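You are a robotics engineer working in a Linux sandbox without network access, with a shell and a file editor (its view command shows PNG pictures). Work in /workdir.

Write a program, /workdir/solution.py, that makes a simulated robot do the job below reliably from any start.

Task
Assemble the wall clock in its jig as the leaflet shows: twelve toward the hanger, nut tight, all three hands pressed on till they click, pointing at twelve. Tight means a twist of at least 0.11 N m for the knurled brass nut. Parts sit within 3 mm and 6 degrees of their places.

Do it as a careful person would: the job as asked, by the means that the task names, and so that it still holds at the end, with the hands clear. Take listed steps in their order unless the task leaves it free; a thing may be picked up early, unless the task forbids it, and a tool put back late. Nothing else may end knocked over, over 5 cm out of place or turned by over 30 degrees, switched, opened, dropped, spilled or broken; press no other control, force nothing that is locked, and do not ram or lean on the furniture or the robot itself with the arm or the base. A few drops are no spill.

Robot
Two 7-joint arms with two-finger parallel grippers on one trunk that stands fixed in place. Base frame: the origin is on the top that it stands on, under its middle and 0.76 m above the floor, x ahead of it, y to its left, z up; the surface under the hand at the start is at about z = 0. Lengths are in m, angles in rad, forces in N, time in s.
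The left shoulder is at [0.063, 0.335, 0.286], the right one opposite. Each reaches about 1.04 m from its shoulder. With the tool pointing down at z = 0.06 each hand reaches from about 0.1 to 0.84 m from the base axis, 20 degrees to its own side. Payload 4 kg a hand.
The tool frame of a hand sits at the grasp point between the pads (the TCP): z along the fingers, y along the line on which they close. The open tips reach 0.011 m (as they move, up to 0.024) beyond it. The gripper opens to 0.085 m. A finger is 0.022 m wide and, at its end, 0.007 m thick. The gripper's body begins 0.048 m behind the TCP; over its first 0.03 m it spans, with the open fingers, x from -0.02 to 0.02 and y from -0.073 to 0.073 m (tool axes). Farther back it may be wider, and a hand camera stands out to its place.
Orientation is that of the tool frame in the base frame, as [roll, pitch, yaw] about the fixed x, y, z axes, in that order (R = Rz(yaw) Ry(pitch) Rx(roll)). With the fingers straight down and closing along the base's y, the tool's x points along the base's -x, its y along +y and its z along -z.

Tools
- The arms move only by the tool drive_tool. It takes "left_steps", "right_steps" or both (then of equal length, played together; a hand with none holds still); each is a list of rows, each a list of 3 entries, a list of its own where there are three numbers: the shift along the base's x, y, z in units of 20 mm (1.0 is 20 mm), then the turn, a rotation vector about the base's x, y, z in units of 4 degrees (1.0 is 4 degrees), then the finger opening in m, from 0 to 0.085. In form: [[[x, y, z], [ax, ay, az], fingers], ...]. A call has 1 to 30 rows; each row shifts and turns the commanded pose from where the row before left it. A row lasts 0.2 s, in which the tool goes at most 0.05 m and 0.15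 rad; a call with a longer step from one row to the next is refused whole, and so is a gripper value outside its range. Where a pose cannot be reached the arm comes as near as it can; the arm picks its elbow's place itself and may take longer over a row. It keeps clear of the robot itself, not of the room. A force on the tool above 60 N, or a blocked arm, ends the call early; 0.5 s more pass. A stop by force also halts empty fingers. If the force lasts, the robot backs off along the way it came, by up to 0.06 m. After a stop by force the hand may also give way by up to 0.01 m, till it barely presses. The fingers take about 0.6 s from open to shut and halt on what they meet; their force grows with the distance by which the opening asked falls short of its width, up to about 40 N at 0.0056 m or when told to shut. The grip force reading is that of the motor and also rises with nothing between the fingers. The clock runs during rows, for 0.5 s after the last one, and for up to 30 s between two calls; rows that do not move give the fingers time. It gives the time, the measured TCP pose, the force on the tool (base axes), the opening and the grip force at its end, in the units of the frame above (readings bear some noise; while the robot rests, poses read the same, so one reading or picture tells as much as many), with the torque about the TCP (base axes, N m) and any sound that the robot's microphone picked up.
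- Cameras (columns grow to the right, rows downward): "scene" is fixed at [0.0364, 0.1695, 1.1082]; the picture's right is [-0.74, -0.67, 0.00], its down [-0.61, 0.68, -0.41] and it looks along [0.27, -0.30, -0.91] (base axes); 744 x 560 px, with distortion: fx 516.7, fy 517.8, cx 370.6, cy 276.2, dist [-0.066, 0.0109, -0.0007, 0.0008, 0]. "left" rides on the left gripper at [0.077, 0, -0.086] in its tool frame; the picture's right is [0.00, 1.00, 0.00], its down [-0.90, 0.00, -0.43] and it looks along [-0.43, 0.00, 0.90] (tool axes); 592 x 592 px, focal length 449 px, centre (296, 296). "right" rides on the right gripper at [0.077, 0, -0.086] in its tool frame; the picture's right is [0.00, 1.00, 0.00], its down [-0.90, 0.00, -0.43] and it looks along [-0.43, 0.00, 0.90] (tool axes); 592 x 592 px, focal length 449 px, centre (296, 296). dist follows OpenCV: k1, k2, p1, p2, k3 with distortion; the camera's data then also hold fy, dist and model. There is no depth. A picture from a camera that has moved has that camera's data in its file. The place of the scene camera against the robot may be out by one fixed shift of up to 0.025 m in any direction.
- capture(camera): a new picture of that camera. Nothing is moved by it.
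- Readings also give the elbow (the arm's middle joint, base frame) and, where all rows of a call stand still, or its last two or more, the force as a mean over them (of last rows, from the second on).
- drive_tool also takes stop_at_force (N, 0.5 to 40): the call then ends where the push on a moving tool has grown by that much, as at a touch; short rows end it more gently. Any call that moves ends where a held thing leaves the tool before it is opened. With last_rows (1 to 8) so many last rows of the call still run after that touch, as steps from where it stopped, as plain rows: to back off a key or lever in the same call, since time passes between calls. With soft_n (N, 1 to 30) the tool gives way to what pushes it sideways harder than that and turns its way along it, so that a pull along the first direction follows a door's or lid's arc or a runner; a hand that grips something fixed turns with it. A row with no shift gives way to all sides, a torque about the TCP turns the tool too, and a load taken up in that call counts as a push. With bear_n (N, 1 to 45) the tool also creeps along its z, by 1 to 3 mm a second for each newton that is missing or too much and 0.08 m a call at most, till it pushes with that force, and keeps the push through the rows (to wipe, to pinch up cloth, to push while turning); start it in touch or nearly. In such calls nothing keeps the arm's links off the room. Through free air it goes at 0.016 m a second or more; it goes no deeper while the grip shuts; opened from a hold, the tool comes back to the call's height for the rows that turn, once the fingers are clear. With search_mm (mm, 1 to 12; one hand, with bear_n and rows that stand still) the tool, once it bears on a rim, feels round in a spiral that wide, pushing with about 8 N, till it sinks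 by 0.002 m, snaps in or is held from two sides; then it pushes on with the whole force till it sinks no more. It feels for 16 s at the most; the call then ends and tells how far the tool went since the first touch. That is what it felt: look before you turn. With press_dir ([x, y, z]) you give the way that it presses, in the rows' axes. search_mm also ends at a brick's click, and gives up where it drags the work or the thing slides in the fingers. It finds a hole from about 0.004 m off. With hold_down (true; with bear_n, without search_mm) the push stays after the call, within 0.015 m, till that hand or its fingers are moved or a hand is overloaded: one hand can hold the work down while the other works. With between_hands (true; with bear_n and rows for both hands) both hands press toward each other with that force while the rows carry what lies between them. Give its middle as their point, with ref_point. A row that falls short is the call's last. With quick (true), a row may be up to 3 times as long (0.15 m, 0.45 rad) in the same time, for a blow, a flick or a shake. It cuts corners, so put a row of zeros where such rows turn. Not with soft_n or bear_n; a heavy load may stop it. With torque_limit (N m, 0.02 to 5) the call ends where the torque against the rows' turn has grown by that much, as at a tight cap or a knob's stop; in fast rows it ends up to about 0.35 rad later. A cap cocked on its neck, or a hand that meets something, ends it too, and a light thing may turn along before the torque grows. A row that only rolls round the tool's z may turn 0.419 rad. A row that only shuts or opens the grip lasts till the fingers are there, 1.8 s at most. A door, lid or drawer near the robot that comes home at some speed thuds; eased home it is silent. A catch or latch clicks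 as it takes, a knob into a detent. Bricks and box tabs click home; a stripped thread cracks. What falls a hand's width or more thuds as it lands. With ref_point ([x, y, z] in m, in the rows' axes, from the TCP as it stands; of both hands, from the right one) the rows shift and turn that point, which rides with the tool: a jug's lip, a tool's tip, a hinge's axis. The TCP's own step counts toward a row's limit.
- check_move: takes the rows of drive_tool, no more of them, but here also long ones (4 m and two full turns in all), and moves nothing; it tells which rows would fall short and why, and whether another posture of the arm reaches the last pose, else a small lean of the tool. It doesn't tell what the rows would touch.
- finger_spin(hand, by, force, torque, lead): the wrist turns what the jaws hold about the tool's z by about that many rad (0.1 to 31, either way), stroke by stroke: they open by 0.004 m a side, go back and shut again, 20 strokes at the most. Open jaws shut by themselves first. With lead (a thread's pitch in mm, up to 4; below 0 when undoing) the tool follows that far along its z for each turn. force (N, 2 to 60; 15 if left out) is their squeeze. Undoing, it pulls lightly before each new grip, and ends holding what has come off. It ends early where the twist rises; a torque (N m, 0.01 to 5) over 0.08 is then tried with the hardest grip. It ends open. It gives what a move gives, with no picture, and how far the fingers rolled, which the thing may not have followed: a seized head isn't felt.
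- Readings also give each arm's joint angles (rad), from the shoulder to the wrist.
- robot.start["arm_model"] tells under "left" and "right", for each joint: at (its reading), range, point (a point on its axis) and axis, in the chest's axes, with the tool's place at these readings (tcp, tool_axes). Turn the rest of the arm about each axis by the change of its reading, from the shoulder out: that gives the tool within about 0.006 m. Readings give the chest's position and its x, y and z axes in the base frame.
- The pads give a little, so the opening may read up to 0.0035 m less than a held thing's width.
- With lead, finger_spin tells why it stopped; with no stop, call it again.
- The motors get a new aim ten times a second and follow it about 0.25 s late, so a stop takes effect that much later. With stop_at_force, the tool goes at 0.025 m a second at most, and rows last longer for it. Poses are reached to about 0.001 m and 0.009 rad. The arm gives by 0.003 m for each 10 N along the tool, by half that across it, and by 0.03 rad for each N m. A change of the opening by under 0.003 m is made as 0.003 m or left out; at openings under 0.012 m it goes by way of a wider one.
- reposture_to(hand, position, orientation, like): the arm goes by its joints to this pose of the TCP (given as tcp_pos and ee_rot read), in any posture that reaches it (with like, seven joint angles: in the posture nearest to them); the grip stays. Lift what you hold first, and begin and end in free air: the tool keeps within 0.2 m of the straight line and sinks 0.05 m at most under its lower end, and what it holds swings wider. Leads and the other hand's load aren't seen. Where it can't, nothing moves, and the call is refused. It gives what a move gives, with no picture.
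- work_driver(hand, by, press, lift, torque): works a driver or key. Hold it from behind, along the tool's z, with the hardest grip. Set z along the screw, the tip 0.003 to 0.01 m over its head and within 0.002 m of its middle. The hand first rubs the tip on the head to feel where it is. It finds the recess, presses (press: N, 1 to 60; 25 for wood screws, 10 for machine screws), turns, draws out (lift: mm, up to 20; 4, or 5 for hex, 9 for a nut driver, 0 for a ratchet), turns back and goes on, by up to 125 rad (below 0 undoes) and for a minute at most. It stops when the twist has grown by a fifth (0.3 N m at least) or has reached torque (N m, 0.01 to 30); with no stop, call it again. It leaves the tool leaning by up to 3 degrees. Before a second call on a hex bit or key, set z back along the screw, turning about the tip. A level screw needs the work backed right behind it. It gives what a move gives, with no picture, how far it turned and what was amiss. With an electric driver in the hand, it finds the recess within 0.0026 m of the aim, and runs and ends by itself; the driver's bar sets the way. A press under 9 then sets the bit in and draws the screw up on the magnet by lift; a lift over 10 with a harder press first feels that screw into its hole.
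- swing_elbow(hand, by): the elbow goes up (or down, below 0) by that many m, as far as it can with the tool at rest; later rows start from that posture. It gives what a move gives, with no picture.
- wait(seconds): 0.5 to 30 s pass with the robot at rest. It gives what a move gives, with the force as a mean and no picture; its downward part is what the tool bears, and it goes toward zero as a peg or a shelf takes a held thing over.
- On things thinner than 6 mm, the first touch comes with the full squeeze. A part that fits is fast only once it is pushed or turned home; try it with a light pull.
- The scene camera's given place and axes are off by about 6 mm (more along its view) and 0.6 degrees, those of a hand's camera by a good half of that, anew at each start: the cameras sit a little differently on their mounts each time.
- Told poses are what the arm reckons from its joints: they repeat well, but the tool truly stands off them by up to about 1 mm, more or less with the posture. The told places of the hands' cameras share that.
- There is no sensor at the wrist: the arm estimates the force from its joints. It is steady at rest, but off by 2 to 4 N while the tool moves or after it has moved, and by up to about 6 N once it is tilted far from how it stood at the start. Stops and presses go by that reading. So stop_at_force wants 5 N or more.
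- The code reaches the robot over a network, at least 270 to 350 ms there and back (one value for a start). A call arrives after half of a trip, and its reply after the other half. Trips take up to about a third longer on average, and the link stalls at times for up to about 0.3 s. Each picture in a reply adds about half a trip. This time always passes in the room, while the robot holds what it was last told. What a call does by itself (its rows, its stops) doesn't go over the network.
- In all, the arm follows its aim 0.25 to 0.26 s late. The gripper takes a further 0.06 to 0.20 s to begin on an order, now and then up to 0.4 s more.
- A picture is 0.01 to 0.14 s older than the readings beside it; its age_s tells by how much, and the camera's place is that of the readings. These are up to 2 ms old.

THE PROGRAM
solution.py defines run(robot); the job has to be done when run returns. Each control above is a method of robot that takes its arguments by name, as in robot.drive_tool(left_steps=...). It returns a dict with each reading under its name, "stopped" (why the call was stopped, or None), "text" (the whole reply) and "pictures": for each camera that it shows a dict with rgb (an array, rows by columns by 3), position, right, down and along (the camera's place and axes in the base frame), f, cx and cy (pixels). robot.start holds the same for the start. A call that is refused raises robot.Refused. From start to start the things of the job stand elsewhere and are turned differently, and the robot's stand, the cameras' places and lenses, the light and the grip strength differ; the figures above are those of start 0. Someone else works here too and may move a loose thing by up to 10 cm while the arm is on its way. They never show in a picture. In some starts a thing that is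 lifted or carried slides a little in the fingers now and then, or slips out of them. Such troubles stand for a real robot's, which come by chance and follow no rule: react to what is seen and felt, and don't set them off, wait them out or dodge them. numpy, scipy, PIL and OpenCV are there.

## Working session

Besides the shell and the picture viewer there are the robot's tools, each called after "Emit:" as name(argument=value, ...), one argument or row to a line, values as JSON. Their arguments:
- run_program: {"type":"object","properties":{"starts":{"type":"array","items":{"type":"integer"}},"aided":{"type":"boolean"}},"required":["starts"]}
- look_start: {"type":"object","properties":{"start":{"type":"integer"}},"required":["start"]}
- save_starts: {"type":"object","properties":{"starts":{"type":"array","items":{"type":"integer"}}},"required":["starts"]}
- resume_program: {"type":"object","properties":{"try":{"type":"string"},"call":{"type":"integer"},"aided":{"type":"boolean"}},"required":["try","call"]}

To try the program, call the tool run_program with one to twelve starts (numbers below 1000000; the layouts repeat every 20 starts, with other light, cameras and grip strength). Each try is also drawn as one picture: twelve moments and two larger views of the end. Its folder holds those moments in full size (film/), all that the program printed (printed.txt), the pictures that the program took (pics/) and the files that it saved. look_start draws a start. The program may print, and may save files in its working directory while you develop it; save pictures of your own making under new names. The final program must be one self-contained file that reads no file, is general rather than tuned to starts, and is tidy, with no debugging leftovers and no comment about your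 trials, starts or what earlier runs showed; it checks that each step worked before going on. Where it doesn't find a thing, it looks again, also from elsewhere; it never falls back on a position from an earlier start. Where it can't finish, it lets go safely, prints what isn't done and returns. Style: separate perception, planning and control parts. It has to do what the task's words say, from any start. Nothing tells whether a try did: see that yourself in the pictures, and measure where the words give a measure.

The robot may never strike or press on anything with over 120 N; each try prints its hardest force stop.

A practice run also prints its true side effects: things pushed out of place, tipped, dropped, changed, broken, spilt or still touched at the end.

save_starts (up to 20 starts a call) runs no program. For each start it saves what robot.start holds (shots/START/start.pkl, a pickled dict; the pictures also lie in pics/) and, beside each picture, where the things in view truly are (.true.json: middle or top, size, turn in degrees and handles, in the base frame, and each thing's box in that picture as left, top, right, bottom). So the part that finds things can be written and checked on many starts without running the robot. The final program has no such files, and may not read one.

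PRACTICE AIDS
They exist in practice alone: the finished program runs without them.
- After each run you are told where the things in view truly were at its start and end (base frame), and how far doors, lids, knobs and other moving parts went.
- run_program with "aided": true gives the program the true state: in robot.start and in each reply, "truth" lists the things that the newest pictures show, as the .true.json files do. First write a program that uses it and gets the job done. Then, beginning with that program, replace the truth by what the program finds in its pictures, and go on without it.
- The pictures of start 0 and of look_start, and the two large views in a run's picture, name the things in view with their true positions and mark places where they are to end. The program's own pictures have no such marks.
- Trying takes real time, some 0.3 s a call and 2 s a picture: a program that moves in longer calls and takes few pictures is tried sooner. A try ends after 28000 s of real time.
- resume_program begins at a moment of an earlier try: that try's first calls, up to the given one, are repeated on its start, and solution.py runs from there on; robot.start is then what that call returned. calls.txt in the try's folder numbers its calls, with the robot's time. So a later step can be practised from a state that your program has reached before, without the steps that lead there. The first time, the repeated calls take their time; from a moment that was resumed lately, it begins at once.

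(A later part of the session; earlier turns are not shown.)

Emit:
run_program(
  starts=[500,501,502,503,504,505,506,507,508,509,510,513],
  aided=true,
)

```text
start 500: the program ran to its end; ended at 887 s after 389 calls; force stops 0; side effects: none; picture: runs/031_start500/film.png
truly, at the start (base frame, m): rubber gasket middle [0.357, -0.055, 0.054], turned -90.0 degrees; berry clock dial middle [0.305, 0.28, 0.057], turned -55.0 degrees; steel washer middle [0.357, -0.12, 0.053], turned -90.0 degrees; knurled brass nut middle [0.357, -0.182, 0.054], turned -90.0 degrees; hour hand middle [0.261, -0.055, 0.057], turned -90.0 degrees; minute hand middle [0.271, -0.119, 0.057], turned -90.0 degrees; second hand middle [0.272, -0.182, 0.058], turned -90.0 degrees; leaflet middle [0.63, -0.165, 0.373], turned -90.0 degrees; drying box knob middle [0.494, -0.304, 0.08], turned to -35.0 degrees (shut -35.0, open 35.0); drying box door middle [0.501, -0.126, 0.127], turned to 0.0 degrees (shut 0.0, open 110.0); drying box plug middle [0.42, -0.498, 0.16], turned -180.0 degrees; drying box cord middle [0.472, -0.44, 0.031]; clock movement middle [0.318, 0.08, 0.066], turned -90.0 degrees; press screw middle [0.72, 0.27, 0.203], turned to 0.0 degrees (shut 0.0, open 1620.0); clock work board middle [0.305, 0.08, 0.03], turned -90.0 degrees; press plate middle [0.72, 0.25, 0.069], slid to -0.0 (shut 0.0, open 0.014)
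truly, at the end (base frame, m): berry clock dial middle [0.306, 0.079, 0.067], turned -87.0 degrees; steel washer middle [0.29, 0.039, 0.066], turned -115.0 degrees; knurled brass nut middle [0.306, 0.08, 0.077], turned -90.0 degrees; hour hand middle [0.261, -0.055, 0.057], turned -90.0 degrees; minute hand middle [0.271, -0.118, 0.057], turned -90.0 degrees; second hand middle [0.272, -0.182, 0.058], turned -90.0 degrees; clock movement middle [0.319, 0.08, 0.066], turned -90.0 degrees; clock work board middle [0.305, 0.08, 0.03], turned -90.0 degrees; leaflet middle [0.63, -0.165, 0.373], turned -90.0 degrees; drying box door middle [0.501, -0.126, 0.127], turned to 0.0 degrees (shut 0.0, open 110.0)
truly, parts that move: drying box knob turns from -35 (shut) to 35 (open) degrees: -35 at the start, -35 to -35 on the way, -35 at the end; drying box door turns from 0 (shut) to 110 (open) degrees: 0 at the start, 0 to 0 on the way, 0 at the end; press screw turns from 0 (shut) to 1620 (open) degrees: 0 at the start, 0 to 0 on the way, 0 at the end; press plate slides from 0 (shut) to 14 (open) mm: -0 at the start, -0 to -0 on the way, -0 at the end; kitchen scale tare button slides from 0 (shut) to 2 (open) mm: -0 at the start, -0 to -0 on the way, -0 at the end
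FAILED washer the washer could not be fitted
The clock is assembled.

start 501: the program ran to its end; ended at 790 s after 352 calls; force stops 0; side effects: none; picture: runs/031_start501/film.png
truly, at the start (base frame, m): rubber gasket middle [0.357, -0.005, 0.054], turned -90.0 degrees; berry clock dial middle [0.305, 0.33, 0.057], turned -55.0 degrees; steel washer middle [0.357, -0.07, 0.053], turned -90.0 degrees; knurled brass nut middle [0.357, -0.132, 0.054], turned -90.0 degrees; hour hand middle [0.26, -0.005, 0.057], turned -90.0 degrees; minute hand middle [0.271, -0.069, 0.057], turned -90.0 degrees; second hand middle [0.271, -0.132, 0.058], turned -90.0 degrees; leaflet middle [0.63, -0.115, 0.373], turned -90.0 degrees; drying box door middle [0.501, -0.076, 0.127], turned to 0.0 degrees (shut 0.0, open 110.0); drying box knob middle [0.494, -0.254, 0.08], turned to -35.0 degrees (shut -35.0, open 35.0); drying box plug middle [0.42, -0.448, 0.16], turned 180.0 degrees; clock movement middle [0.318, 0.13, 0.066], turned -90.0 degrees; clock work board middle [0.305, 0.13, 0.03], turned -90.0 degrees; press screw middle [0.72, 0.319, 0.203], turned to 0.0 degrees (shut 0.0, open 1620.0); drying box cord middle [0.471, -0.39, 0.031]; press ram middle [0.72, 0.3, 0.101], slid to 0.0 (shut 0.0, open 0.036)
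truly, at the end (base frame, m): berry clock dial middle [0.306, 0.13, 0.067], turned -88.0 degrees; steel washer middle [0.306, 0.13, 0.066], turned -90.0 degrees; knurled brass nut middle [0.305, 0.13, 0.071], turned 31.0 degrees; hour hand middle [0.261, -0.005, 0.057], turned -90.0 degrees; minute hand middle [0.271, -0.069, 0.057], turned -90.0 degrees; second hand middle [0.271, -0.132, 0.058], turned -90.0 degrees; clock movement middle [0.319, 0.13, 0.066], turned -90.0 degrees; clock work board middle [0.305, 0.13, 0.03], turned -90.0 degrees; drying box door middle [0.501, -0.076, 0.127], turned to 0.0 degrees (shut 0.0, open 110.0); leaflet middle [0.63, -0.115, 0.373], turned -90.0 degrees
truly, parts that move: drying box door turns from 0 (shut) to 110 (open) degrees: 0 at the start, 0 to 0 on the way, 0 at the end; drying box knob turns from -35 (shut) to 35 (open) degrees: -35 at the start, -35 to -35 on the way, -35 at the end; press screw turns from 0 (shut) to 1620 (open) degrees: 0 at the start, 0 to 0 on the way, 0 at the end; press ram slides from 0 (shut) to 36 (open) mm: 0 at the start, 0 to 0 on the way, 0 at the end; press plate slides from 0 (shut) to 14 (open) mm: -0 at the start, -0 to -0 on the way, -0 at the end; kitchen scale tare button slides from 0 (shut) to 2 (open) mm: -0 at the start, -0 to -0 on the way, -0 at the end
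The clock is assembled.

start 502: the program ran to its end; ended at 759 s after 288 calls; force stops 0; side effects: none; picture: runs/031_start502/film.png
truly, at the start (base frame, m): rubber gasket middle [0.307, -0.005, 0.054], turned -90.0 degrees; berry clock dial middle [0.255, 0.33, 0.057], turned -55.0 degrees; steel washer middle [0.307, -0.07, 0.053], turned -90.0 degrees; knurled brass nut middle [0.307, -0.132, 0.054], turned -90.0 degrees; hour hand middle [0.21, -0.005, 0.057], turned -90.0 degrees; minute hand middle [0.221, -0.069, 0.057], turned -90.0 degrees; second hand middle [0.221, -0.132, 0.058], turned -90.0 degrees; leaflet middle [0.58, -0.115, 0.373], turned -90.0 degrees; drying box door middle [0.451, -0.076, 0.127], turned to 0.0 degrees (shut 0.0, open 110.0); drying box knob middle [0.444, -0.254, 0.08], turned to -35.0 degrees (shut -35.0, open 35.0); drying box plug middle [0.37, -0.448, 0.16], turned 180.0 degrees; press screw middle [0.67, 0.319, 0.203], turned to 0.0 degrees (shut 0.0, open 1620.0); clock movement middle [0.268, 0.13, 0.066], turned -90.0 degrees; drying box cord middle [0.421, -0.39, 0.031]; clock work board middle [0.255, 0.13, 0.03], turned -90.0 degrees; press ram middle [0.67, 0.3, 0.101], slid to 0.0 (shut 0.0, open 0.036)
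truly, at the end (base frame, m): berry clock dial middle [0.256, 0.13, 0.067], turned -88.0 degrees; steel washer middle [0.307, -0.07, 0.053], turned -90.0 degrees; knurled brass nut middle [0.307, -0.132, 0.054], turned -90.0 degrees; hour hand middle [0.273, 0.13, 0.079], turned -90.0 degrees; minute hand middle [0.284, 0.131, 0.085], turned -88.0 degrees; second hand middle [0.284, 0.131, 0.092], turned -89.0 degrees; clock movement middle [0.269, 0.13, 0.066], turned -90.0 degrees; clock work board middle [0.255, 0.13, 0.03], turned -90.0 degrees; leaflet middle [0.58, -0.115, 0.373], turned -90.0 degrees; drying box door middle [0.451, -0.076, 0.127], turned to 0.0 degrees (shut 0.0, open 110.0)
truly, parts that move: drying box door turns from 0 (shut) to 110 (open) degrees: 0 at the start, 0 to 0 on the way, 0 at the end; drying box knob turns from -35 (shut) to 35 (open) degrees: -35 at the start, -35 to -35 on the way, -35 at the end; press screw turns from 0 (shut) to 1620 (open) degrees: 0 at the start, 0 to 0 on the way, 0 at the end; press ram slides from 0 (shut) to 36 (open) mm: 0 at the start, 0 to 0 on the way, 0 at the end; press plate slides from 0 (shut) to 14 (open) mm: -0 at the start, -0 to -0 on the way, -0 at the end
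The clock is assembled.

start 503: the program ran to its end; ended at 736 s after 341 calls; force stops 0; side effects: none; picture: runs/031_start503/film.png
truly, at the start (base frame, m): rubber gasket middle [0.307, -0.055, 0.054], turned -90.0 degrees; berry clock dial middle [0.255, 0.28, 0.057], turned -55.0 degrees; steel washer middle [0.307, -0.12, 0.053], turned -90.0 degrees; knurled brass nut middle [0.307, -0.182, 0.054], turned -90.0 degrees; hour hand middle [0.21, -0.055, 0.057], turned -90.0 degrees; minute hand middle [0.221, -0.119, 0.057], turned -90.0 degrees; second hand middle [0.221, -0.182, 0.058], turned -90.0 degrees; leaflet middle [0.58, -0.165, 0.373], turned -90.0 degrees; drying box knob middle [0.444, -0.304, 0.08], turned to -35.0 degrees (shut -35.0, open 35.0); drying box door middle [0.451, -0.126, 0.127], turned to 0.0 degrees (shut 0.0, open 110.0); drying box plug middle [0.37, -0.498, 0.16], turned 180.0 degrees; drying box cord middle [0.421, -0.44, 0.031]; press screw middle [0.67, 0.269, 0.203], turned to 0.0 degrees (shut 0.0, open 1620.0); clock movement middle [0.268, 0.08, 0.066], turned -90.0 degrees; press ram middle [0.67, 0.25, 0.101], slid to 0.0 (shut 0.0, open 0.036); clock work board middle [0.255, 0.08, 0.03], turned -90.0 degrees
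truly, at the end (base frame, m): berry clock dial middle [0.256, 0.079, 0.067], turned -88.0 degrees; steel washer middle [0.256, 0.08, 0.066], turned 179.0 degrees; knurled brass nut middle [0.255, 0.08, 0.077], turned -171.0 degrees; hour hand middle [0.211, -0.055, 0.057], turned -90.0 degrees; minute hand middle [0.221, -0.119, 0.057], turned -90.0 degrees; second hand middle [0.221, -0.182, 0.058], turned -90.0 degrees; clock movement middle [0.268, 0.08, 0.066], turned -90.0 degrees; clock work board middle [0.255, 0.08, 0.03], turned -90.0 degrees; leaflet middle [0.58, -0.165, 0.373], turned -90.0 degrees; drying box door middle [0.451, -0.126, 0.127], turned to 0.0 degrees (shut 0.0, open 110.0)
truly, parts that move: drying box knob turns from -35 (shut) to 35 (open) degrees: -35 at the start, -35 to -35 on the way, -35 at the end; drying box door turns from 0 (shut) to 110 (open) degrees: 0 at the start, 0 to 0 on the way, 0 at the end; press screw turns from 0 (shut) to 1620 (open) degrees: 0 at the start, 0 to 0 on the way, 0 at the end; press ram slides from 0 (shut) to 36 (open) mm: 0 at the start, 0 to 0 on the way, 0 at the end; press plate slides from 0 (shut) to 14 (open) mm: -0 at the start, -0 to -0 on the way, -0 at the end; kitchen scale tare button slides from 0 (shut) to 2 (open) mm: -0 at the start, -0 to -0 on the way, -0 at the end
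The clock is assembled.

start 504: the program ran to its end; ended at 717 s after 296 calls; force stops 0; side effects: none; picture: runs/031_start504/film.png
truly, at the start (base frame, m): rubber gasket middle [0.307, -0.005, 0.054], turned -90.0 degrees; berry clock dial middle [0.255, 0.33, 0.057], turned -55.0 degrees; steel washer middle [0.307, -0.07, 0.053], turned -90.0 degrees; knurled brass nut middle [0.307, -0.132, 0.054], turned -90.0 degrees; hour hand middle [0.21, -0.005, 0.057], turned -90.0 degrees; minute hand middle [0.221, -0.069, 0.057], turned -90.0 degrees; second hand middle [0.221, -0.132, 0.058], turned -90.0 degrees; leaflet middle [0.58, -0.115, 0.373], turned -90.0 degrees; drying box door middle [0.451, -0.076, 0.127], turned to 0.0 degrees (shut 0.0, open 110.0); drying box knob middle [0.444, -0.254, 0.08], turned to -35.0 degrees (shut -35.0, open 35.0); drying box plug middle [0.37, -0.448, 0.16], turned 180.0 degrees; press screw middle [0.67, 0.319, 0.203], turned to 0.0 degrees (shut 0.0, open 1620.0); drying box cord middle [0.421, -0.39, 0.031]; clock movement middle [0.268, 0.13, 0.066], turned -90.0 degrees; press ram middle [0.67, 0.3, 0.101], slid to 0.0 (shut 0.0, open 0.036); clock work board middle [0.255, 0.13, 0.03], turned -90.0 degrees
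truly, at the end (base frame, m): berry clock dial middle [0.254, 0.131, 0.067], turned -88.0 degrees; steel washer middle [0.307, -0.07, 0.053], turned -90.0 degrees; knurled brass nut middle [0.307, -0.132, 0.054], turned -90.0 degrees; hour hand middle [0.272, 0.131, 0.079], turned -88.0 degrees; minute hand middle [0.283, 0.131, 0.085], turned -90.0 degrees; second hand middle [0.283, 0.131, 0.092], turned -89.0 degrees; clock movement middle [0.268, 0.13, 0.066], turned -90.0 degrees; clock work board middle [0.255, 0.13, 0.03], turned -90.0 degrees; drying box door middle [0.451, -0.076, 0.127], turned to 0.0 degrees (shut 0.0, open 110.0); leaflet middle [0.58, -0.115, 0.373], turned -90.0 degrees
truly, parts that move: drying box door turns from 0 (shut) to 110 (open) degrees: 0 at the start, 0 to 0 on the way, 0 at the end; drying box knob turns from -35 (shut) to 35 (open) degrees: -35 at the start, -35 to -35 on the way, -35 at the end; press screw turns from 0 (shut) to 1620 (open) degrees: 0 at the start, 0 to 0 on the way, 0 at the end; press ram slides from 0 (shut) to 36 (open) mm: 0 at the start, 0 to 0 on the way, 0 at the end; press plate slides from 0 (shut) to 14 (open) mm: -0 at the start, -0 to -0 on the way, -0 at the end
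The clock is assembled.

start 505: the program ran to its end; ended at 1322 s after 404 calls; force stops 0; side effects: none; picture: runs/031_start505/film.png
truly, at the start (base frame, m): rubber gasket middle [0.357, -0.005, 0.054], turned -90.0 degrees; berry clock dial middle [0.305, 0.33, 0.057], turned -55.0 degrees; steel washer middle [0.357, -0.07, 0.053], turned -90.0 degrees; knurled brass nut middle [0.357, -0.132, 0.054], turned -90.0 degrees; hour hand middle [0.26, -0.005, 0.057], turned -90.0 degrees; minute hand middle [0.271, -0.069, 0.057], turned -90.0 degrees; second hand middle [0.271, -0.132, 0.058], turned -90.0 degrees; leaflet middle [0.63, -0.115, 0.373], turned -90.0 degrees; drying box plug middle [0.42, -0.448, 0.16], turned 180.0 degrees; drying box knob middle [0.494, -0.254, 0.08], turned to -35.0 degrees (shut -35.0, open 35.0); drying box door middle [0.501, -0.076, 0.127], turned to 0.0 degrees (shut 0.0, open 110.0); clock movement middle [0.318, 0.13, 0.066], turned -90.0 degrees; clock work board middle [0.305, 0.13, 0.03], turned -90.0 degrees; drying box cord middle [0.471, -0.39, 0.031]; press screw middle [0.72, 0.319, 0.203], turned to 0.0 degrees (shut 0.0, open 1620.0); press ram middle [0.72, 0.3, 0.101], slid to 0.0 (shut 0.0, open 0.036)
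truly, at the end (base frame, m): berry clock dial middle [0.304, 0.131, 0.067], turned -87.0 degrees; steel washer middle [0.357, -0.07, 0.053], turned -90.0 degrees; knurled brass nut middle [0.357, -0.132, 0.054], turned -90.0 degrees; hour hand middle [0.3, 0.05, 0.043], turned 108.0 degrees; minute hand middle [0.333, 0.131, 0.085], turned -88.0 degrees; second hand middle [0.332, 0.123, 0.091], turned -105.0 degrees; clock work board middle [0.305, 0.13, 0.03], turned -90.0 degrees; drying box door middle [0.501, -0.076, 0.127], turned to 0.0 degrees (shut 0.0, open 110.0); leaflet middle [0.63, -0.115, 0.373], turned -90.0 degrees; press ram middle [0.72, 0.3, 0.101], slid to 0.0 (shut 0.0, open 0.036); press plate middle [0.72, 0.3, 0.069], slid to -0.0 (shut 0.0, open 0.014); press screw middle [0.72, 0.319, 0.203], turned to 0.0 degrees (shut 0.0, open 1620.0); mixing cup middle [0.432, 0.508, 0.035], turned -90.0 degrees; drying box knob middle [0.494, -0.254, 0.08], turned to -35.0 degrees (shut -35.0, open 35.0)
truly, parts that move: drying box knob turns from -35 (shut) to 35 (open) degrees: -35 at the start, -35 to -35 on the way, -35 at the end; drying box door turns from 0 (shut) to 110 (open) degrees: 0 at the start, 0 to 0 on the way, 0 at the end; press screw turns from 0 (shut) to 1620 (open) degrees: 0 at the start, 0 to 0 on the way, 0 at the end; press ram slides from 0 (shut) to 36 (open) mm: 0 at the start, 0 to 0 on the way, 0 at the end; press plate slides from 0 (shut) to 14 (open) mm: -0 at the start, -0 to -0 on the way, -0 at the end; kitchen scale tare button slides from 0 (shut) to 2 (open) mm: -0 at the start, -0 to -0 on the way, -0 at the end
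FAILED hour hand the hour hand was not found
Traceback (most recent call last):
  File "solution.py", line 1925, in run
    try: _run(_Spy(robot))
         ~~~~^^^^^^^^^^^^^
  File "solution.py", line 1811, in run
    assembler.assemble()
    ~~~~~~~~~~~~~~~~~~^^
  File "solution.py", line 1908, in _mixed
    try: s.fit_part(part); print('OK',part.name)
         ~~~~~~~~~~^^^^^^
  File "solution.py", line 1523, in fit_part
    self.eyes.find(part)
    ~~~~~~~~~~~~~~^^^^^^
  File "solution.py", line 1450, in find
    found, self.views = self.search(part)
                        ~~~~~~~~~~~^^^^^^
  File "solution.py", line 1421, in search
    for candidate in self.candidates(part, near, BORNE_OUT):
                     ~~~~~~~~~~~~~~~^^^^^^^^^^^^^^^^^^^^^^^
  File "solution.py", line 1409, in candidates
    view = self.look_at((*spot[:2], BOARD_TOP + 10), 330 if part is DIAL else 260, bearing)
  File "solution.py", line 1258, in look_at
    self.travel(shift(z=max(rise, 0)) @ goal, FULL_OPENING)
    ~~~~~~~~~~~^^^^^^^^^^^^^^^^^^^^^^^^^^^^^^^^^^^^^^^^^^^^
  File "solution.py", line 1252, in travel
    self.arm.follow(route, 36)
    ~~~~~~~~~~~~~~~^^^^^^^^^^^
  File "solution.py", line 1098, in follow
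    stopped = self.drive(steps)
  File "solution.py", line 1078, in drive
    self.reply = self.robot.drive_tool(**{self.side + "_steps": rows}, **options)
                 ~~~~~~~~~~~~~~~~~~~~~^^^^^^^^^^^^^^^^^^^^^^^^^^^^^^^^^^^^^^^^^^^
  File "solution.py", line 1836, in f
    if _CTX['clock']>_LIMIT[0] or time.process_time()>_LIMIT[1]: raise RuntimeError('out of time')
                                                                 ^^^^^^^^^^^^^^^^^^^^^^^^^^^^^^^^^
RuntimeError: out of time

start 506: the program ran to its end; ended at 1180 s after 367 calls; force stops 0; side effects: none; picture: runs/031_start506/film.png
truly, at the start (base frame, m): rubber gasket middle [0.307, -0.005, 0.054], turned -90.0 degrees; berry clock dial middle [0.255, 0.33, 0.057], turned -55.0 degrees; steel washer middle [0.307, -0.07, 0.053], turned -90.0 degrees; knurled brass nut middle [0.307, -0.132, 0.054], turned -90.0 degrees; hour hand middle [0.211, -0.005, 0.057], turned -90.0 degrees; minute hand middle [0.221, -0.069, 0.057], turned -90.0 degrees; second hand middle [0.222, -0.132, 0.058], turned -90.0 degrees; leaflet middle [0.58, -0.115, 0.373], turned -90.0 degrees; drying box door middle [0.451, -0.076, 0.127], turned to 0.0 degrees (shut 0.0, open 110.0); drying box knob middle [0.444, -0.254, 0.08], turned to -35.0 degrees (shut -35.0, open 35.0); drying box plug middle [0.37, -0.448, 0.16], turned -180.0 degrees; clock movement middle [0.268, 0.13, 0.066], turned -90.0 degrees; drying box cord middle [0.422, -0.39, 0.031]; clock work board middle [0.255, 0.13, 0.03], turned -90.0 degrees; press screw middle [0.67, 0.32, 0.203], turned to 0.0 degrees (shut 0.0, open 1620.0)
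truly, at the end (base frame, m): berry clock dial middle [0.255, 0.13, 0.067], turned -88.0 degrees; steel washer middle [0.307, -0.07, 0.053], turned -90.0 degrees; knurled brass nut middle [0.307, -0.132, 0.054], turned -90.0 degrees; minute hand middle [0.283, 0.131, 0.085], turned -88.0 degrees; second hand middle [0.255, 0.013, 0.044], turned 133.0 degrees; clock work board middle [0.255, 0.13, 0.03], turned -90.0 degrees; leaflet middle [0.58, -0.115, 0.373], turned -90.0 degrees; drying box door middle [0.451, -0.076, 0.127], turned to 0.0 degrees (shut 0.0, open 110.0)
truly, parts that move: drying box door turns from 0 (shut) to 110 (open) degrees: 0 at the start, 0 to 0 on the way, 0 at the end; drying box knob turns from -35 (shut) to 35 (open) degrees: -35 at the start, -35 to -35 on the way, -35 at the end; press screw turns from 0 (shut) to 1620 (open) degrees: 0 at the start, 0 to 0 on the way, 0 at the end; press plate slides from 0 (shut) to 14 (open) mm: -0 at the start, -0 to -0 on the way, -0 at the end; kitchen scale tare button slides from 0 (shut) to 2 (open) mm: -0 at the start, -0 to -0 on the way, -0 at the end; press ram slides from 0 (shut) to 36 (open) mm: 0 at the start, 0 to 0 on the way, 0 at the end
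FAILED second hand the second hand was not found
The clock is assembled.

start 507: the program ran to its end; ended at 1270 s after 545 calls; force stops 0; side effects: none; picture: runs/031_start507/film.png
truly, at the start (base frame, m): rubber gasket middle [0.307, -0.005, 0.054], turned -90.0 degrees; berry clock dial middle [0.255, 0.33, 0.057], turned -55.0 degrees; steel washer middle [0.307, -0.07, 0.053], turned -90.0 degrees; knurled brass nut middle [0.307, -0.132, 0.054], turned -90.0 degrees; hour hand middle [0.21, -0.005, 0.057], turned -90.0 degrees; minute hand middle [0.221, -0.069, 0.057], turned -90.0 degrees; second hand middle [0.221, -0.132, 0.058], turned -90.0 degrees; leaflet middle [0.58, -0.115, 0.373], turned -90.0 degrees; drying box door middle [0.451, -0.076, 0.127], turned to 0.0 degrees (shut 0.0, open 110.0); drying box knob middle [0.444, -0.254, 0.08], turned to -35.0 degrees (shut -35.0, open 35.0); drying box plug middle [0.37, -0.448, 0.16], turned 180.0 degrees; press screw middle [0.67, 0.319, 0.203], turned to 0.0 degrees (shut 0.0, open 1620.0); clock movement middle [0.268, 0.13, 0.066], turned -90.0 degrees; drying box cord middle [0.421, -0.39, 0.031]; clock work board middle [0.255, 0.13, 0.03], turned -90.0 degrees; press ram middle [0.67, 0.3, 0.101], slid to 0.0 (shut 0.0, open 0.036)
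truly, at the end (base frame, m): berry clock dial middle [0.255, 0.13, 0.067], turned -88.0 degrees; steel washer middle [0.255, 0.129, 0.066], turned -122.0 degrees; knurled brass nut middle [0.274, 0.022, 0.044], turned -90.0 degrees; hour hand middle [0.211, -0.005, 0.057], turned -90.0 degrees; minute hand middle [0.221, -0.069, 0.057], turned -90.0 degrees; second hand middle [0.221, -0.132, 0.058], turned -90.0 degrees; clock movement middle [0.268, 0.13, 0.066], turned -90.0 degrees; clock work board middle [0.255, 0.13, 0.03], turned -90.0 degrees; drying box door middle [0.451, -0.076, 0.127], turned to 0.0 degrees (shut 0.0, open 110.0); leaflet middle [0.58, -0.115, 0.373], turned -90.0 degrees
truly, parts that move: drying box door turns from 0 (shut) to 110 (open) degrees: 0 at the start, 0 to 0 on the way, 0 at the end; drying box knob turns from -35 (shut) to 35 (open) degrees: -35 at the start, -35 to -35 on the way, -35 at the end; press screw turns from 0 (shut) to 1620 (open) degrees: 0 at the start, 0 to 0 on the way, 0 at the end; press ram slides from 0 (shut) to 36 (open) mm: 0 at the start, 0 to 0 on the way, 0 at the end; press plate slides from 0 (shut) to 14 (open) mm: -0 at the start, -0 to -0 on the way, -0 at the end
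FAILED nut the nut could not be fitted
The clock is assembled.

start 508: the program ran to its end; ended at 426 s after 208 calls; force stops 0; side effects: none; picture: runs/031_start508/film.png
truly, at the start (base frame, m): rubber gasket middle [0.307, -0.005, 0.054], turned -90.0 degrees; berry clock dial middle [0.255, 0.33, 0.057], turned -55.0 degrees; steel washer middle [0.307, -0.07, 0.053], turned -90.0 degrees; knurled brass nut middle [0.307, -0.132, 0.054], turned -90.0 degrees; hour hand middle [0.21, -0.005, 0.057], turned -90.0 degrees; minute hand middle [0.221, -0.069, 0.057], turned -90.0 degrees; second hand middle [0.221, -0.132, 0.058], turned -90.0 degrees; drying box knob middle [0.444, -0.254, 0.08], turned to -35.0 degrees (shut -35.0, open 35.0); leaflet middle [0.58, -0.115, 0.373], turned -90.0 degrees; drying box door middle [0.451, -0.076, 0.127], turned to 0.0 degrees (shut 0.0, open 110.0); drying box plug middle [0.37, -0.448, 0.16], turned 180.0 degrees; drying box cord middle [0.421, -0.39, 0.031]; press screw middle [0.67, 0.319, 0.203], turned to 0.0 degrees (shut 0.0, open 1620.0); clock movement middle [0.268, 0.13, 0.066], turned -90.0 degrees; press ram middle [0.67, 0.3, 0.101], slid to 0.0 (shut 0.0, open 0.036); clock work board middle [0.255, 0.13, 0.03], turned -90.0 degrees
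truly, at the end (base frame, m): berry clock dial middle [0.254, 0.129, 0.067], turned -88.0 degrees; steel washer middle [0.255, 0.13, 0.066], turned -61.0 degrees; knurled brass nut middle [0.255, 0.13, 0.077], turned 180.0 degrees; hour hand middle [0.211, -0.005, 0.057], turned -90.0 degrees; minute hand middle [0.221, -0.069, 0.057], turned -90.0 degrees; second hand middle [0.221, -0.132, 0.058], turned -90.0 degrees; clock movement middle [0.268, 0.13, 0.066], turned -90.0 degrees; clock work board middle [0.255, 0.13, 0.03], turned -90.0 degrees; drying box door middle [0.451, -0.076, 0.127], turned to 0.0 degrees (shut 0.0, open 110.0); leaflet middle [0.58, -0.115, 0.373], turned -90.0 degrees
truly, parts that move: drying box knob turns from -35 (shut) to 35 (open) degrees: -35 at the start, -35 to -35 on the way, -35 at the end; drying box door turns from 0 (shut) to 110 (open) degrees: 0 at the start, 0 to 0 on the way, 0 at the end; press screw turns from 0 (shut) to 1620 (open) degrees: 0 at the start, 0 to 0 on the way, 0 at the end; press ram slides from 0 (shut) to 36 (open) mm: 0 at the start, 0 to 0 on the way, 0 at the end; press plate slides from 0 (shut) to 14 (open) mm: -0 at the start, -0 to -0 on the way, -0 at the end
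The clock is assembled.

start 509: the program ran to its end; ended at 465 s after 217 calls; force stops 0; side effects: none; picture: runs/031_start509/film.png
truly, at the start (base frame, m): rubber gasket middle [0.307, -0.005, 0.054], turned -90.0 degrees; berry clock dial middle [0.255, 0.33, 0.057], turned -55.0 degrees; steel washer middle [0.307, -0.07, 0.053], turned -90.0 degrees; knurled brass nut middle [0.307, -0.132, 0.054], turned -90.0 degrees; hour hand middle [0.21, -0.005, 0.057], turned -90.0 degrees; minute hand middle [0.221, -0.069, 0.057], turned -90.0 degrees; second hand middle [0.221, -0.132, 0.058], turned -90.0 degrees; leaflet middle [0.58, -0.115, 0.373], turned -90.0 degrees; drying box door middle [0.451, -0.076, 0.127], turned to 0.0 degrees (shut 0.0, open 110.0); drying box knob middle [0.444, -0.254, 0.08], turned to -35.0 degrees (shut -35.0, open 35.0); drying box plug middle [0.37, -0.448, 0.16], turned 180.0 degrees; press screw middle [0.67, 0.319, 0.203], turned to 0.0 degrees (shut 0.0, open 1620.0); clock movement middle [0.268, 0.13, 0.066], turned -90.0 degrees; clock work board middle [0.255, 0.13, 0.03], turned -90.0 degrees; press ram middle [0.67, 0.3, 0.101], slid to 0.0 (shut 0.0, open 0.036); drying box cord middle [0.421, -0.39, 0.031]
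truly, at the end (base frame, m): berry clock dial middle [0.255, 0.13, 0.067], turned -88.0 degrees; steel washer middle [0.255, 0.13, 0.066], turned -149.0 degrees; knurled brass nut middle [0.255, 0.13, 0.077], turned -90.0 degrees; hour hand middle [0.211, -0.005, 0.057], turned -90.0 degrees; minute hand middle [0.221, -0.069, 0.057], turned -90.0 degrees; second hand middle [0.221, -0.132, 0.058], turned -90.0 degrees; clock movement middle [0.268, 0.13, 0.066], turned -90.0 degrees; clock work board middle [0.255, 0.13, 0.03], turned -90.0 degrees; drying box door middle [0.451, -0.076, 0.127], turned to 0.0 degrees (shut 0.0, open 110.0); leaflet middle [0.58, -0.115, 0.373], turned -90.0 degrees
truly, parts that move: drying box door turns from 0 (shut) to 110 (open) degrees: 0 at the start, 0 to 0 on the way, 0 at the end; drying box knob turns from -35 (shut) to 35 (open) degrees: -35 at the start, -35 to -35 on the way, -35 at the end; press screw turns from 0 (shut) to 1620 (open) degrees: 0 at the start, 0 to 0 on the way, 0 at the end; press ram slides from 0 (shut) to 36 (open) mm: 0 at the start, 0 to 0 on the way, 0 at the end; press plate slides from 0 (shut) to 14 (open) mm: -0 at the start, -0 to -0 on the way, -0 at the end
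The clock is assembled.

start 510: the program ran to its end; ended at 387 s after 189 calls; force stops 0; side effects: none; picture: runs/031_start510/film.png
truly, at the start (base frame, m): rubber gasket middle [0.357, -0.055, 0.054], turned -90.0 degrees; berry clock dial middle [0.305, 0.28, 0.057], turned -55.0 degrees; steel washer middle [0.357, -0.12, 0.053], turned -90.0 degrees; knurled brass nut middle [0.357, -0.182, 0.054], turned -90.0 degrees; hour hand middle [0.26, -0.055, 0.057], turned -90.0 degrees; minute hand middle [0.271, -0.119, 0.057], turned -90.0 degrees; second hand middle [0.271, -0.182, 0.058], turned -90.0 degrees; leaflet middle [0.63, -0.165, 0.373], turned -90.0 degrees; drying box door middle [0.501, -0.126, 0.127], turned to 0.0 degrees (shut 0.0, open 110.0); drying box knob middle [0.494, -0.304, 0.08], turned to -35.0 degrees (shut -35.0, open 35.0); drying box plug middle [0.42, -0.498, 0.16], turned 180.0 degrees; clock movement middle [0.318, 0.08, 0.066], turned -90.0 degrees; press screw middle [0.72, 0.269, 0.203], turned to 0.0 degrees (shut 0.0, open 1620.0); clock work board middle [0.305, 0.08, 0.03], turned -90.0 degrees; drying box cord middle [0.471, -0.44, 0.031]; press ram middle [0.72, 0.25, 0.101], slid to 0.0 (shut 0.0, open 0.036)
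truly, at the end (base frame, m): berry clock dial middle [0.306, 0.08, 0.067], turned -88.0 degrees; steel washer middle [0.306, 0.08, 0.066], turned -92.0 degrees; knurled brass nut middle [0.305, 0.08, 0.077], turned -180.0 degrees; hour hand middle [0.261, -0.055, 0.057], turned -90.0 degrees; minute hand middle [0.271, -0.119, 0.057], turned -90.0 degrees; second hand middle [0.271, -0.182, 0.058], turned -90.0 degrees; clock movement middle [0.318, 0.08, 0.066], turned -90.0 degrees; clock work board middle [0.305, 0.08, 0.03], turned -90.0 degrees; drying box door middle [0.501, -0.126, 0.127], turned to 0.0 degrees (shut 0.0, open 110.0); leaflet middle [0.63, -0.165, 0.373], turned -90.0 degrees
truly, parts that move: drying box door turns from 0 (shut) to 110 (open) degrees: 0 at the start, 0 to 0 on the way, 0 at the end; drying box knob turns from -35 (shut) to 35 (open) degrees: -35 at the start, -35 to -35 on the way, -35 at the end; press screw turns from 0 (shut) to 1620 (open) degrees: 0 at the start, 0 to 0 on the way, 0 at the end; press ram slides from 0 (shut) to 36 (open) mm: 0 at the start, 0 to 0 on the way, 0 at the end; kitchen scale tare button slides from 0 (shut) to 2 (open) mm: -0 at the start, -0 to -0 on the way, -0 at the end; press plate slides from 0 (shut) to 14 (open) mm: -0 at the start, -0 to -0 on the way, -0 at the end
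The clock is assembled.

start 513: the program ran to its end; ended at 1301 s after 485 calls; force stops 0; side effects: none; picture: runs/031_start513/film.png
truly, at the start (base frame, m): rubber gasket middle [0.357, -0.105, 0.054], turned -90.0 degrees; berry clock dial middle [0.305, 0.23, 0.057], turned -55.0 degrees; steel washer middle [0.357, -0.17, 0.053], turned -90.0 degrees; knurled brass nut middle [0.357, -0.232, 0.054], turned -90.0 degrees; hour hand middle [0.26, -0.105, 0.057], turned -90.0 degrees; minute hand middle [0.271, -0.169, 0.057], turned -90.0 degrees; second hand middle [0.271, -0.232, 0.058], turned -90.0 degrees; drying box plug middle [0.42, -0.548, 0.16], turned 180.0 degrees; drying box knob middle [0.494, -0.354, 0.08], turned to -35.0 degrees (shut -35.0, open 35.0); leaflet middle [0.63, -0.215, 0.373], turned -90.0 degrees; drying box cord middle [0.471, -0.49, 0.031]; drying box door middle [0.501, -0.176, 0.127], turned to 0.0 degrees (shut 0.0, open 110.0); press screw middle [0.72, 0.219, 0.203], turned to 0.0 degrees (shut 0.0, open 1620.0); press ram middle [0.72, 0.2, 0.101], slid to 0.0 (shut 0.0, open 0.036); press plate middle [0.72, 0.2, 0.069], slid to -0.0 (shut 0.0, open 0.014); clock movement middle [0.318, 0.03, 0.066], turned -90.0 degrees
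truly, at the end (base frame, m): rubber gasket middle [0.304, 0.029, 0.059], turned 172.0 degrees; berry clock dial middle [0.413, 0.053, 0.039], turned -125.0 degrees; steel washer middle [0.357, -0.17, 0.053], turned -90.0 degrees; knurled brass nut middle [0.357, -0.232, 0.054], turned -90.0 degrees; hour hand middle [0.26, -0.105, 0.057], turned -90.0 degrees; minute hand middle [0.271, -0.169, 0.057], turned -90.0 degrees; second hand middle [0.271, -0.232, 0.058], turned -90.0 degrees; leaflet middle [0.63, -0.215, 0.373], turned -90.0 degrees; clock movement middle [0.318, 0.03, 0.066], turned -90.0 degrees; clock work board middle [0.305, 0.03, 0.03], turned -90.0 degrees; mixing cup middle [0.432, 0.408, 0.035], turned -90.0 degrees; bead bowl middle [0.55, 0.39, 0.023], turned -90.0 degrees; press screw middle [0.72, 0.219, 0.203], turned to 0.0 degrees (shut 0.0, open 1620.0); paint cup middle [0.42, 0.5, 0.03], turned -90.0 degrees; drying box door middle [0.501, -0.176, 0.127], turned to 0.0 degrees (shut 0.0, open 110.0)
truly, parts that move: drying box knob turns from -35 (shut) to 35 (open) degrees: -35 at the start, -35 to -35 on the way, -35 at the end; drying box door turns from 0 (shut) to 110 (open) degrees: 0 at the start, 0 to 0 on the way, 0 at the end; press screw turns from 0 (shut) to 1620 (open) degrees: 0 at the start, 0 to 0 on the way, 0 at the end; press ram slides from 0 (shut) to 36 (open) mm: 0 at the start, 0 to 0 on the way, 0 at the end; press plate slides from 0 (shut) to 14 (open) mm: -0 at the start, -0 to -0 on the way, -0 at the end; kitchen scale tare button slides from 0 (shut) to 2 (open) mm: -0 at the start, -0 to -0 on the way, -0 at the end
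Traceback (most recent call last):
  File "solution.py", line 1925, in run
    try: _run(_Spy(robot))
         ~~~~^^^^^^^^^^^^^
  File "solution.py", line 1811, in run
    assembler.assemble()
    ~~~~~~~~~~~~~~~~~~^^
  File "solution.py", line 1908, in _mixed
    try: s.fit_part(part); print('OK',part.name)
         ~~~~~~~~~~^^^^^^
  File "solution.py", line 1523, in fit_part
    self.eyes.find(part)
    ~~~~~~~~~~~~~~^^^^^^
  File "solution.py", line 1450, in find
    found, self.views = self.search(part)
                        ~~~~~~~~~~~^^^^^^
  File "solution.py", line 1421, in search
    for candidate in self.candidates(part, near, BORNE_OUT):
                     ~~~~~~~~~~~~~~~^^^^^^^^^^^^^^^^^^^^^^^
  File "solution.py", line 1409, in candidates
    view = self.look_at((*spot[:2], BOARD_TOP + 10), 330 if part is DIAL else 260, bearing)
  File "solution.py", line 1259, in look_at
    return self.look()
           ~~~~~~~~~^^
  File "solution.py", line 1243, in look
    return self.arm.photograph(self.camera)
           ~~~~~~~~~~~~~~~~~~~^^^^^^^^^^^^^
  File "solution.py", line 1149, in photograph
    picture = self.robot.capture(camera="left")["pictures"]["left"]
              ~~~~~~~~~~~~~~~~~~^^^^^^^^^^^^^^^
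  File "solution.py", line 1836, in f
    if _CTX['clock']>_LIMIT[0] or time.process_time()>_LIMIT[1]: raise RuntimeError('out of time')
                                                                 ^^^^^^^^^^^^^^^^^^^^^^^^^^^^^^^^^
RuntimeError: out of time
```

```bash
cd /workdir; ls; ls dev; wc -l src/*.py; cat dev/mk.sh; cat dev/p.sh
```

```text
__pycache__
dev
pics
runs
shots
solution.py
src
start0
view
aid1.py
aid2.py
aid3.py
aid4.py
ba0.py
ba1.py
base.py
base2.py
cal_test.py
calls.py
data.py
e1.py
e2.py
ed.py
flips.pkl
geo.py
geo2.py
hooks.py
mk.sh
mont.py
mount1_cam.npy
mount1_tcp.npy
p.sh
replay.py
skel.py
src_021
src_024
t1.py
t10.py
t11.py
t12.py
t13.py
t14.py
t15.py
t16.py
t17.py
t18.py
t19.py
t2.py
t20.py
t3.py
t4.py
t5.py
t6.py
t7.py
t8.py
t9.py
tail.py
x1.py
x2.py
x3.py
x_common.py
x_drop.py
x_flip.py
x_mix.py
   76 src/a_head.py
  229 src/b_things.py
  342 src/c_perception.py
  385 src/d_planning.py
  187 src/e_control.py
  600 src/f_job.py
 1819 total
#!/bin/bash
cd /workdir
if [ "$1" = final ]; then cat src/*.py > solution.py; else cat src/*.py dev/tail.py $@ dev/hooks.py > solution.py; fi
python -m py_compile solution.py && wc -l solution.py
#!/bin/bash
grep -v "head pan, tilt: \[[-0-9., ]*\]'\] \[\|feel 5 short 1[12]\.\|feel 5 short [12]\.\|\] shaft " $(ls /workdir/runs/$1/dbg.txt /workdir/runs/$1/printed.txt 2>/dev/null | head -1) | sed -e 's/the force on the tool changed by as much as was asked; the commanded pose now lies on the row.s line, as far along as the tool got/F/; s/; the commanded pose is now the measured one//; s/left hand out of reach, approached as far as the arm can//; s/the twist at the wrist rose to the torque asked for/TWIST/; s/.head pan[^]]*\]., //; s/(1 is at the shoulder)//; s/stopped in row [0-9]* (left hand)://; s/np.False_//;s/array//g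; s/  */ /g' | sed -n "${2:-1},${3:-60}p" | cut -c1-${4:-190}
```

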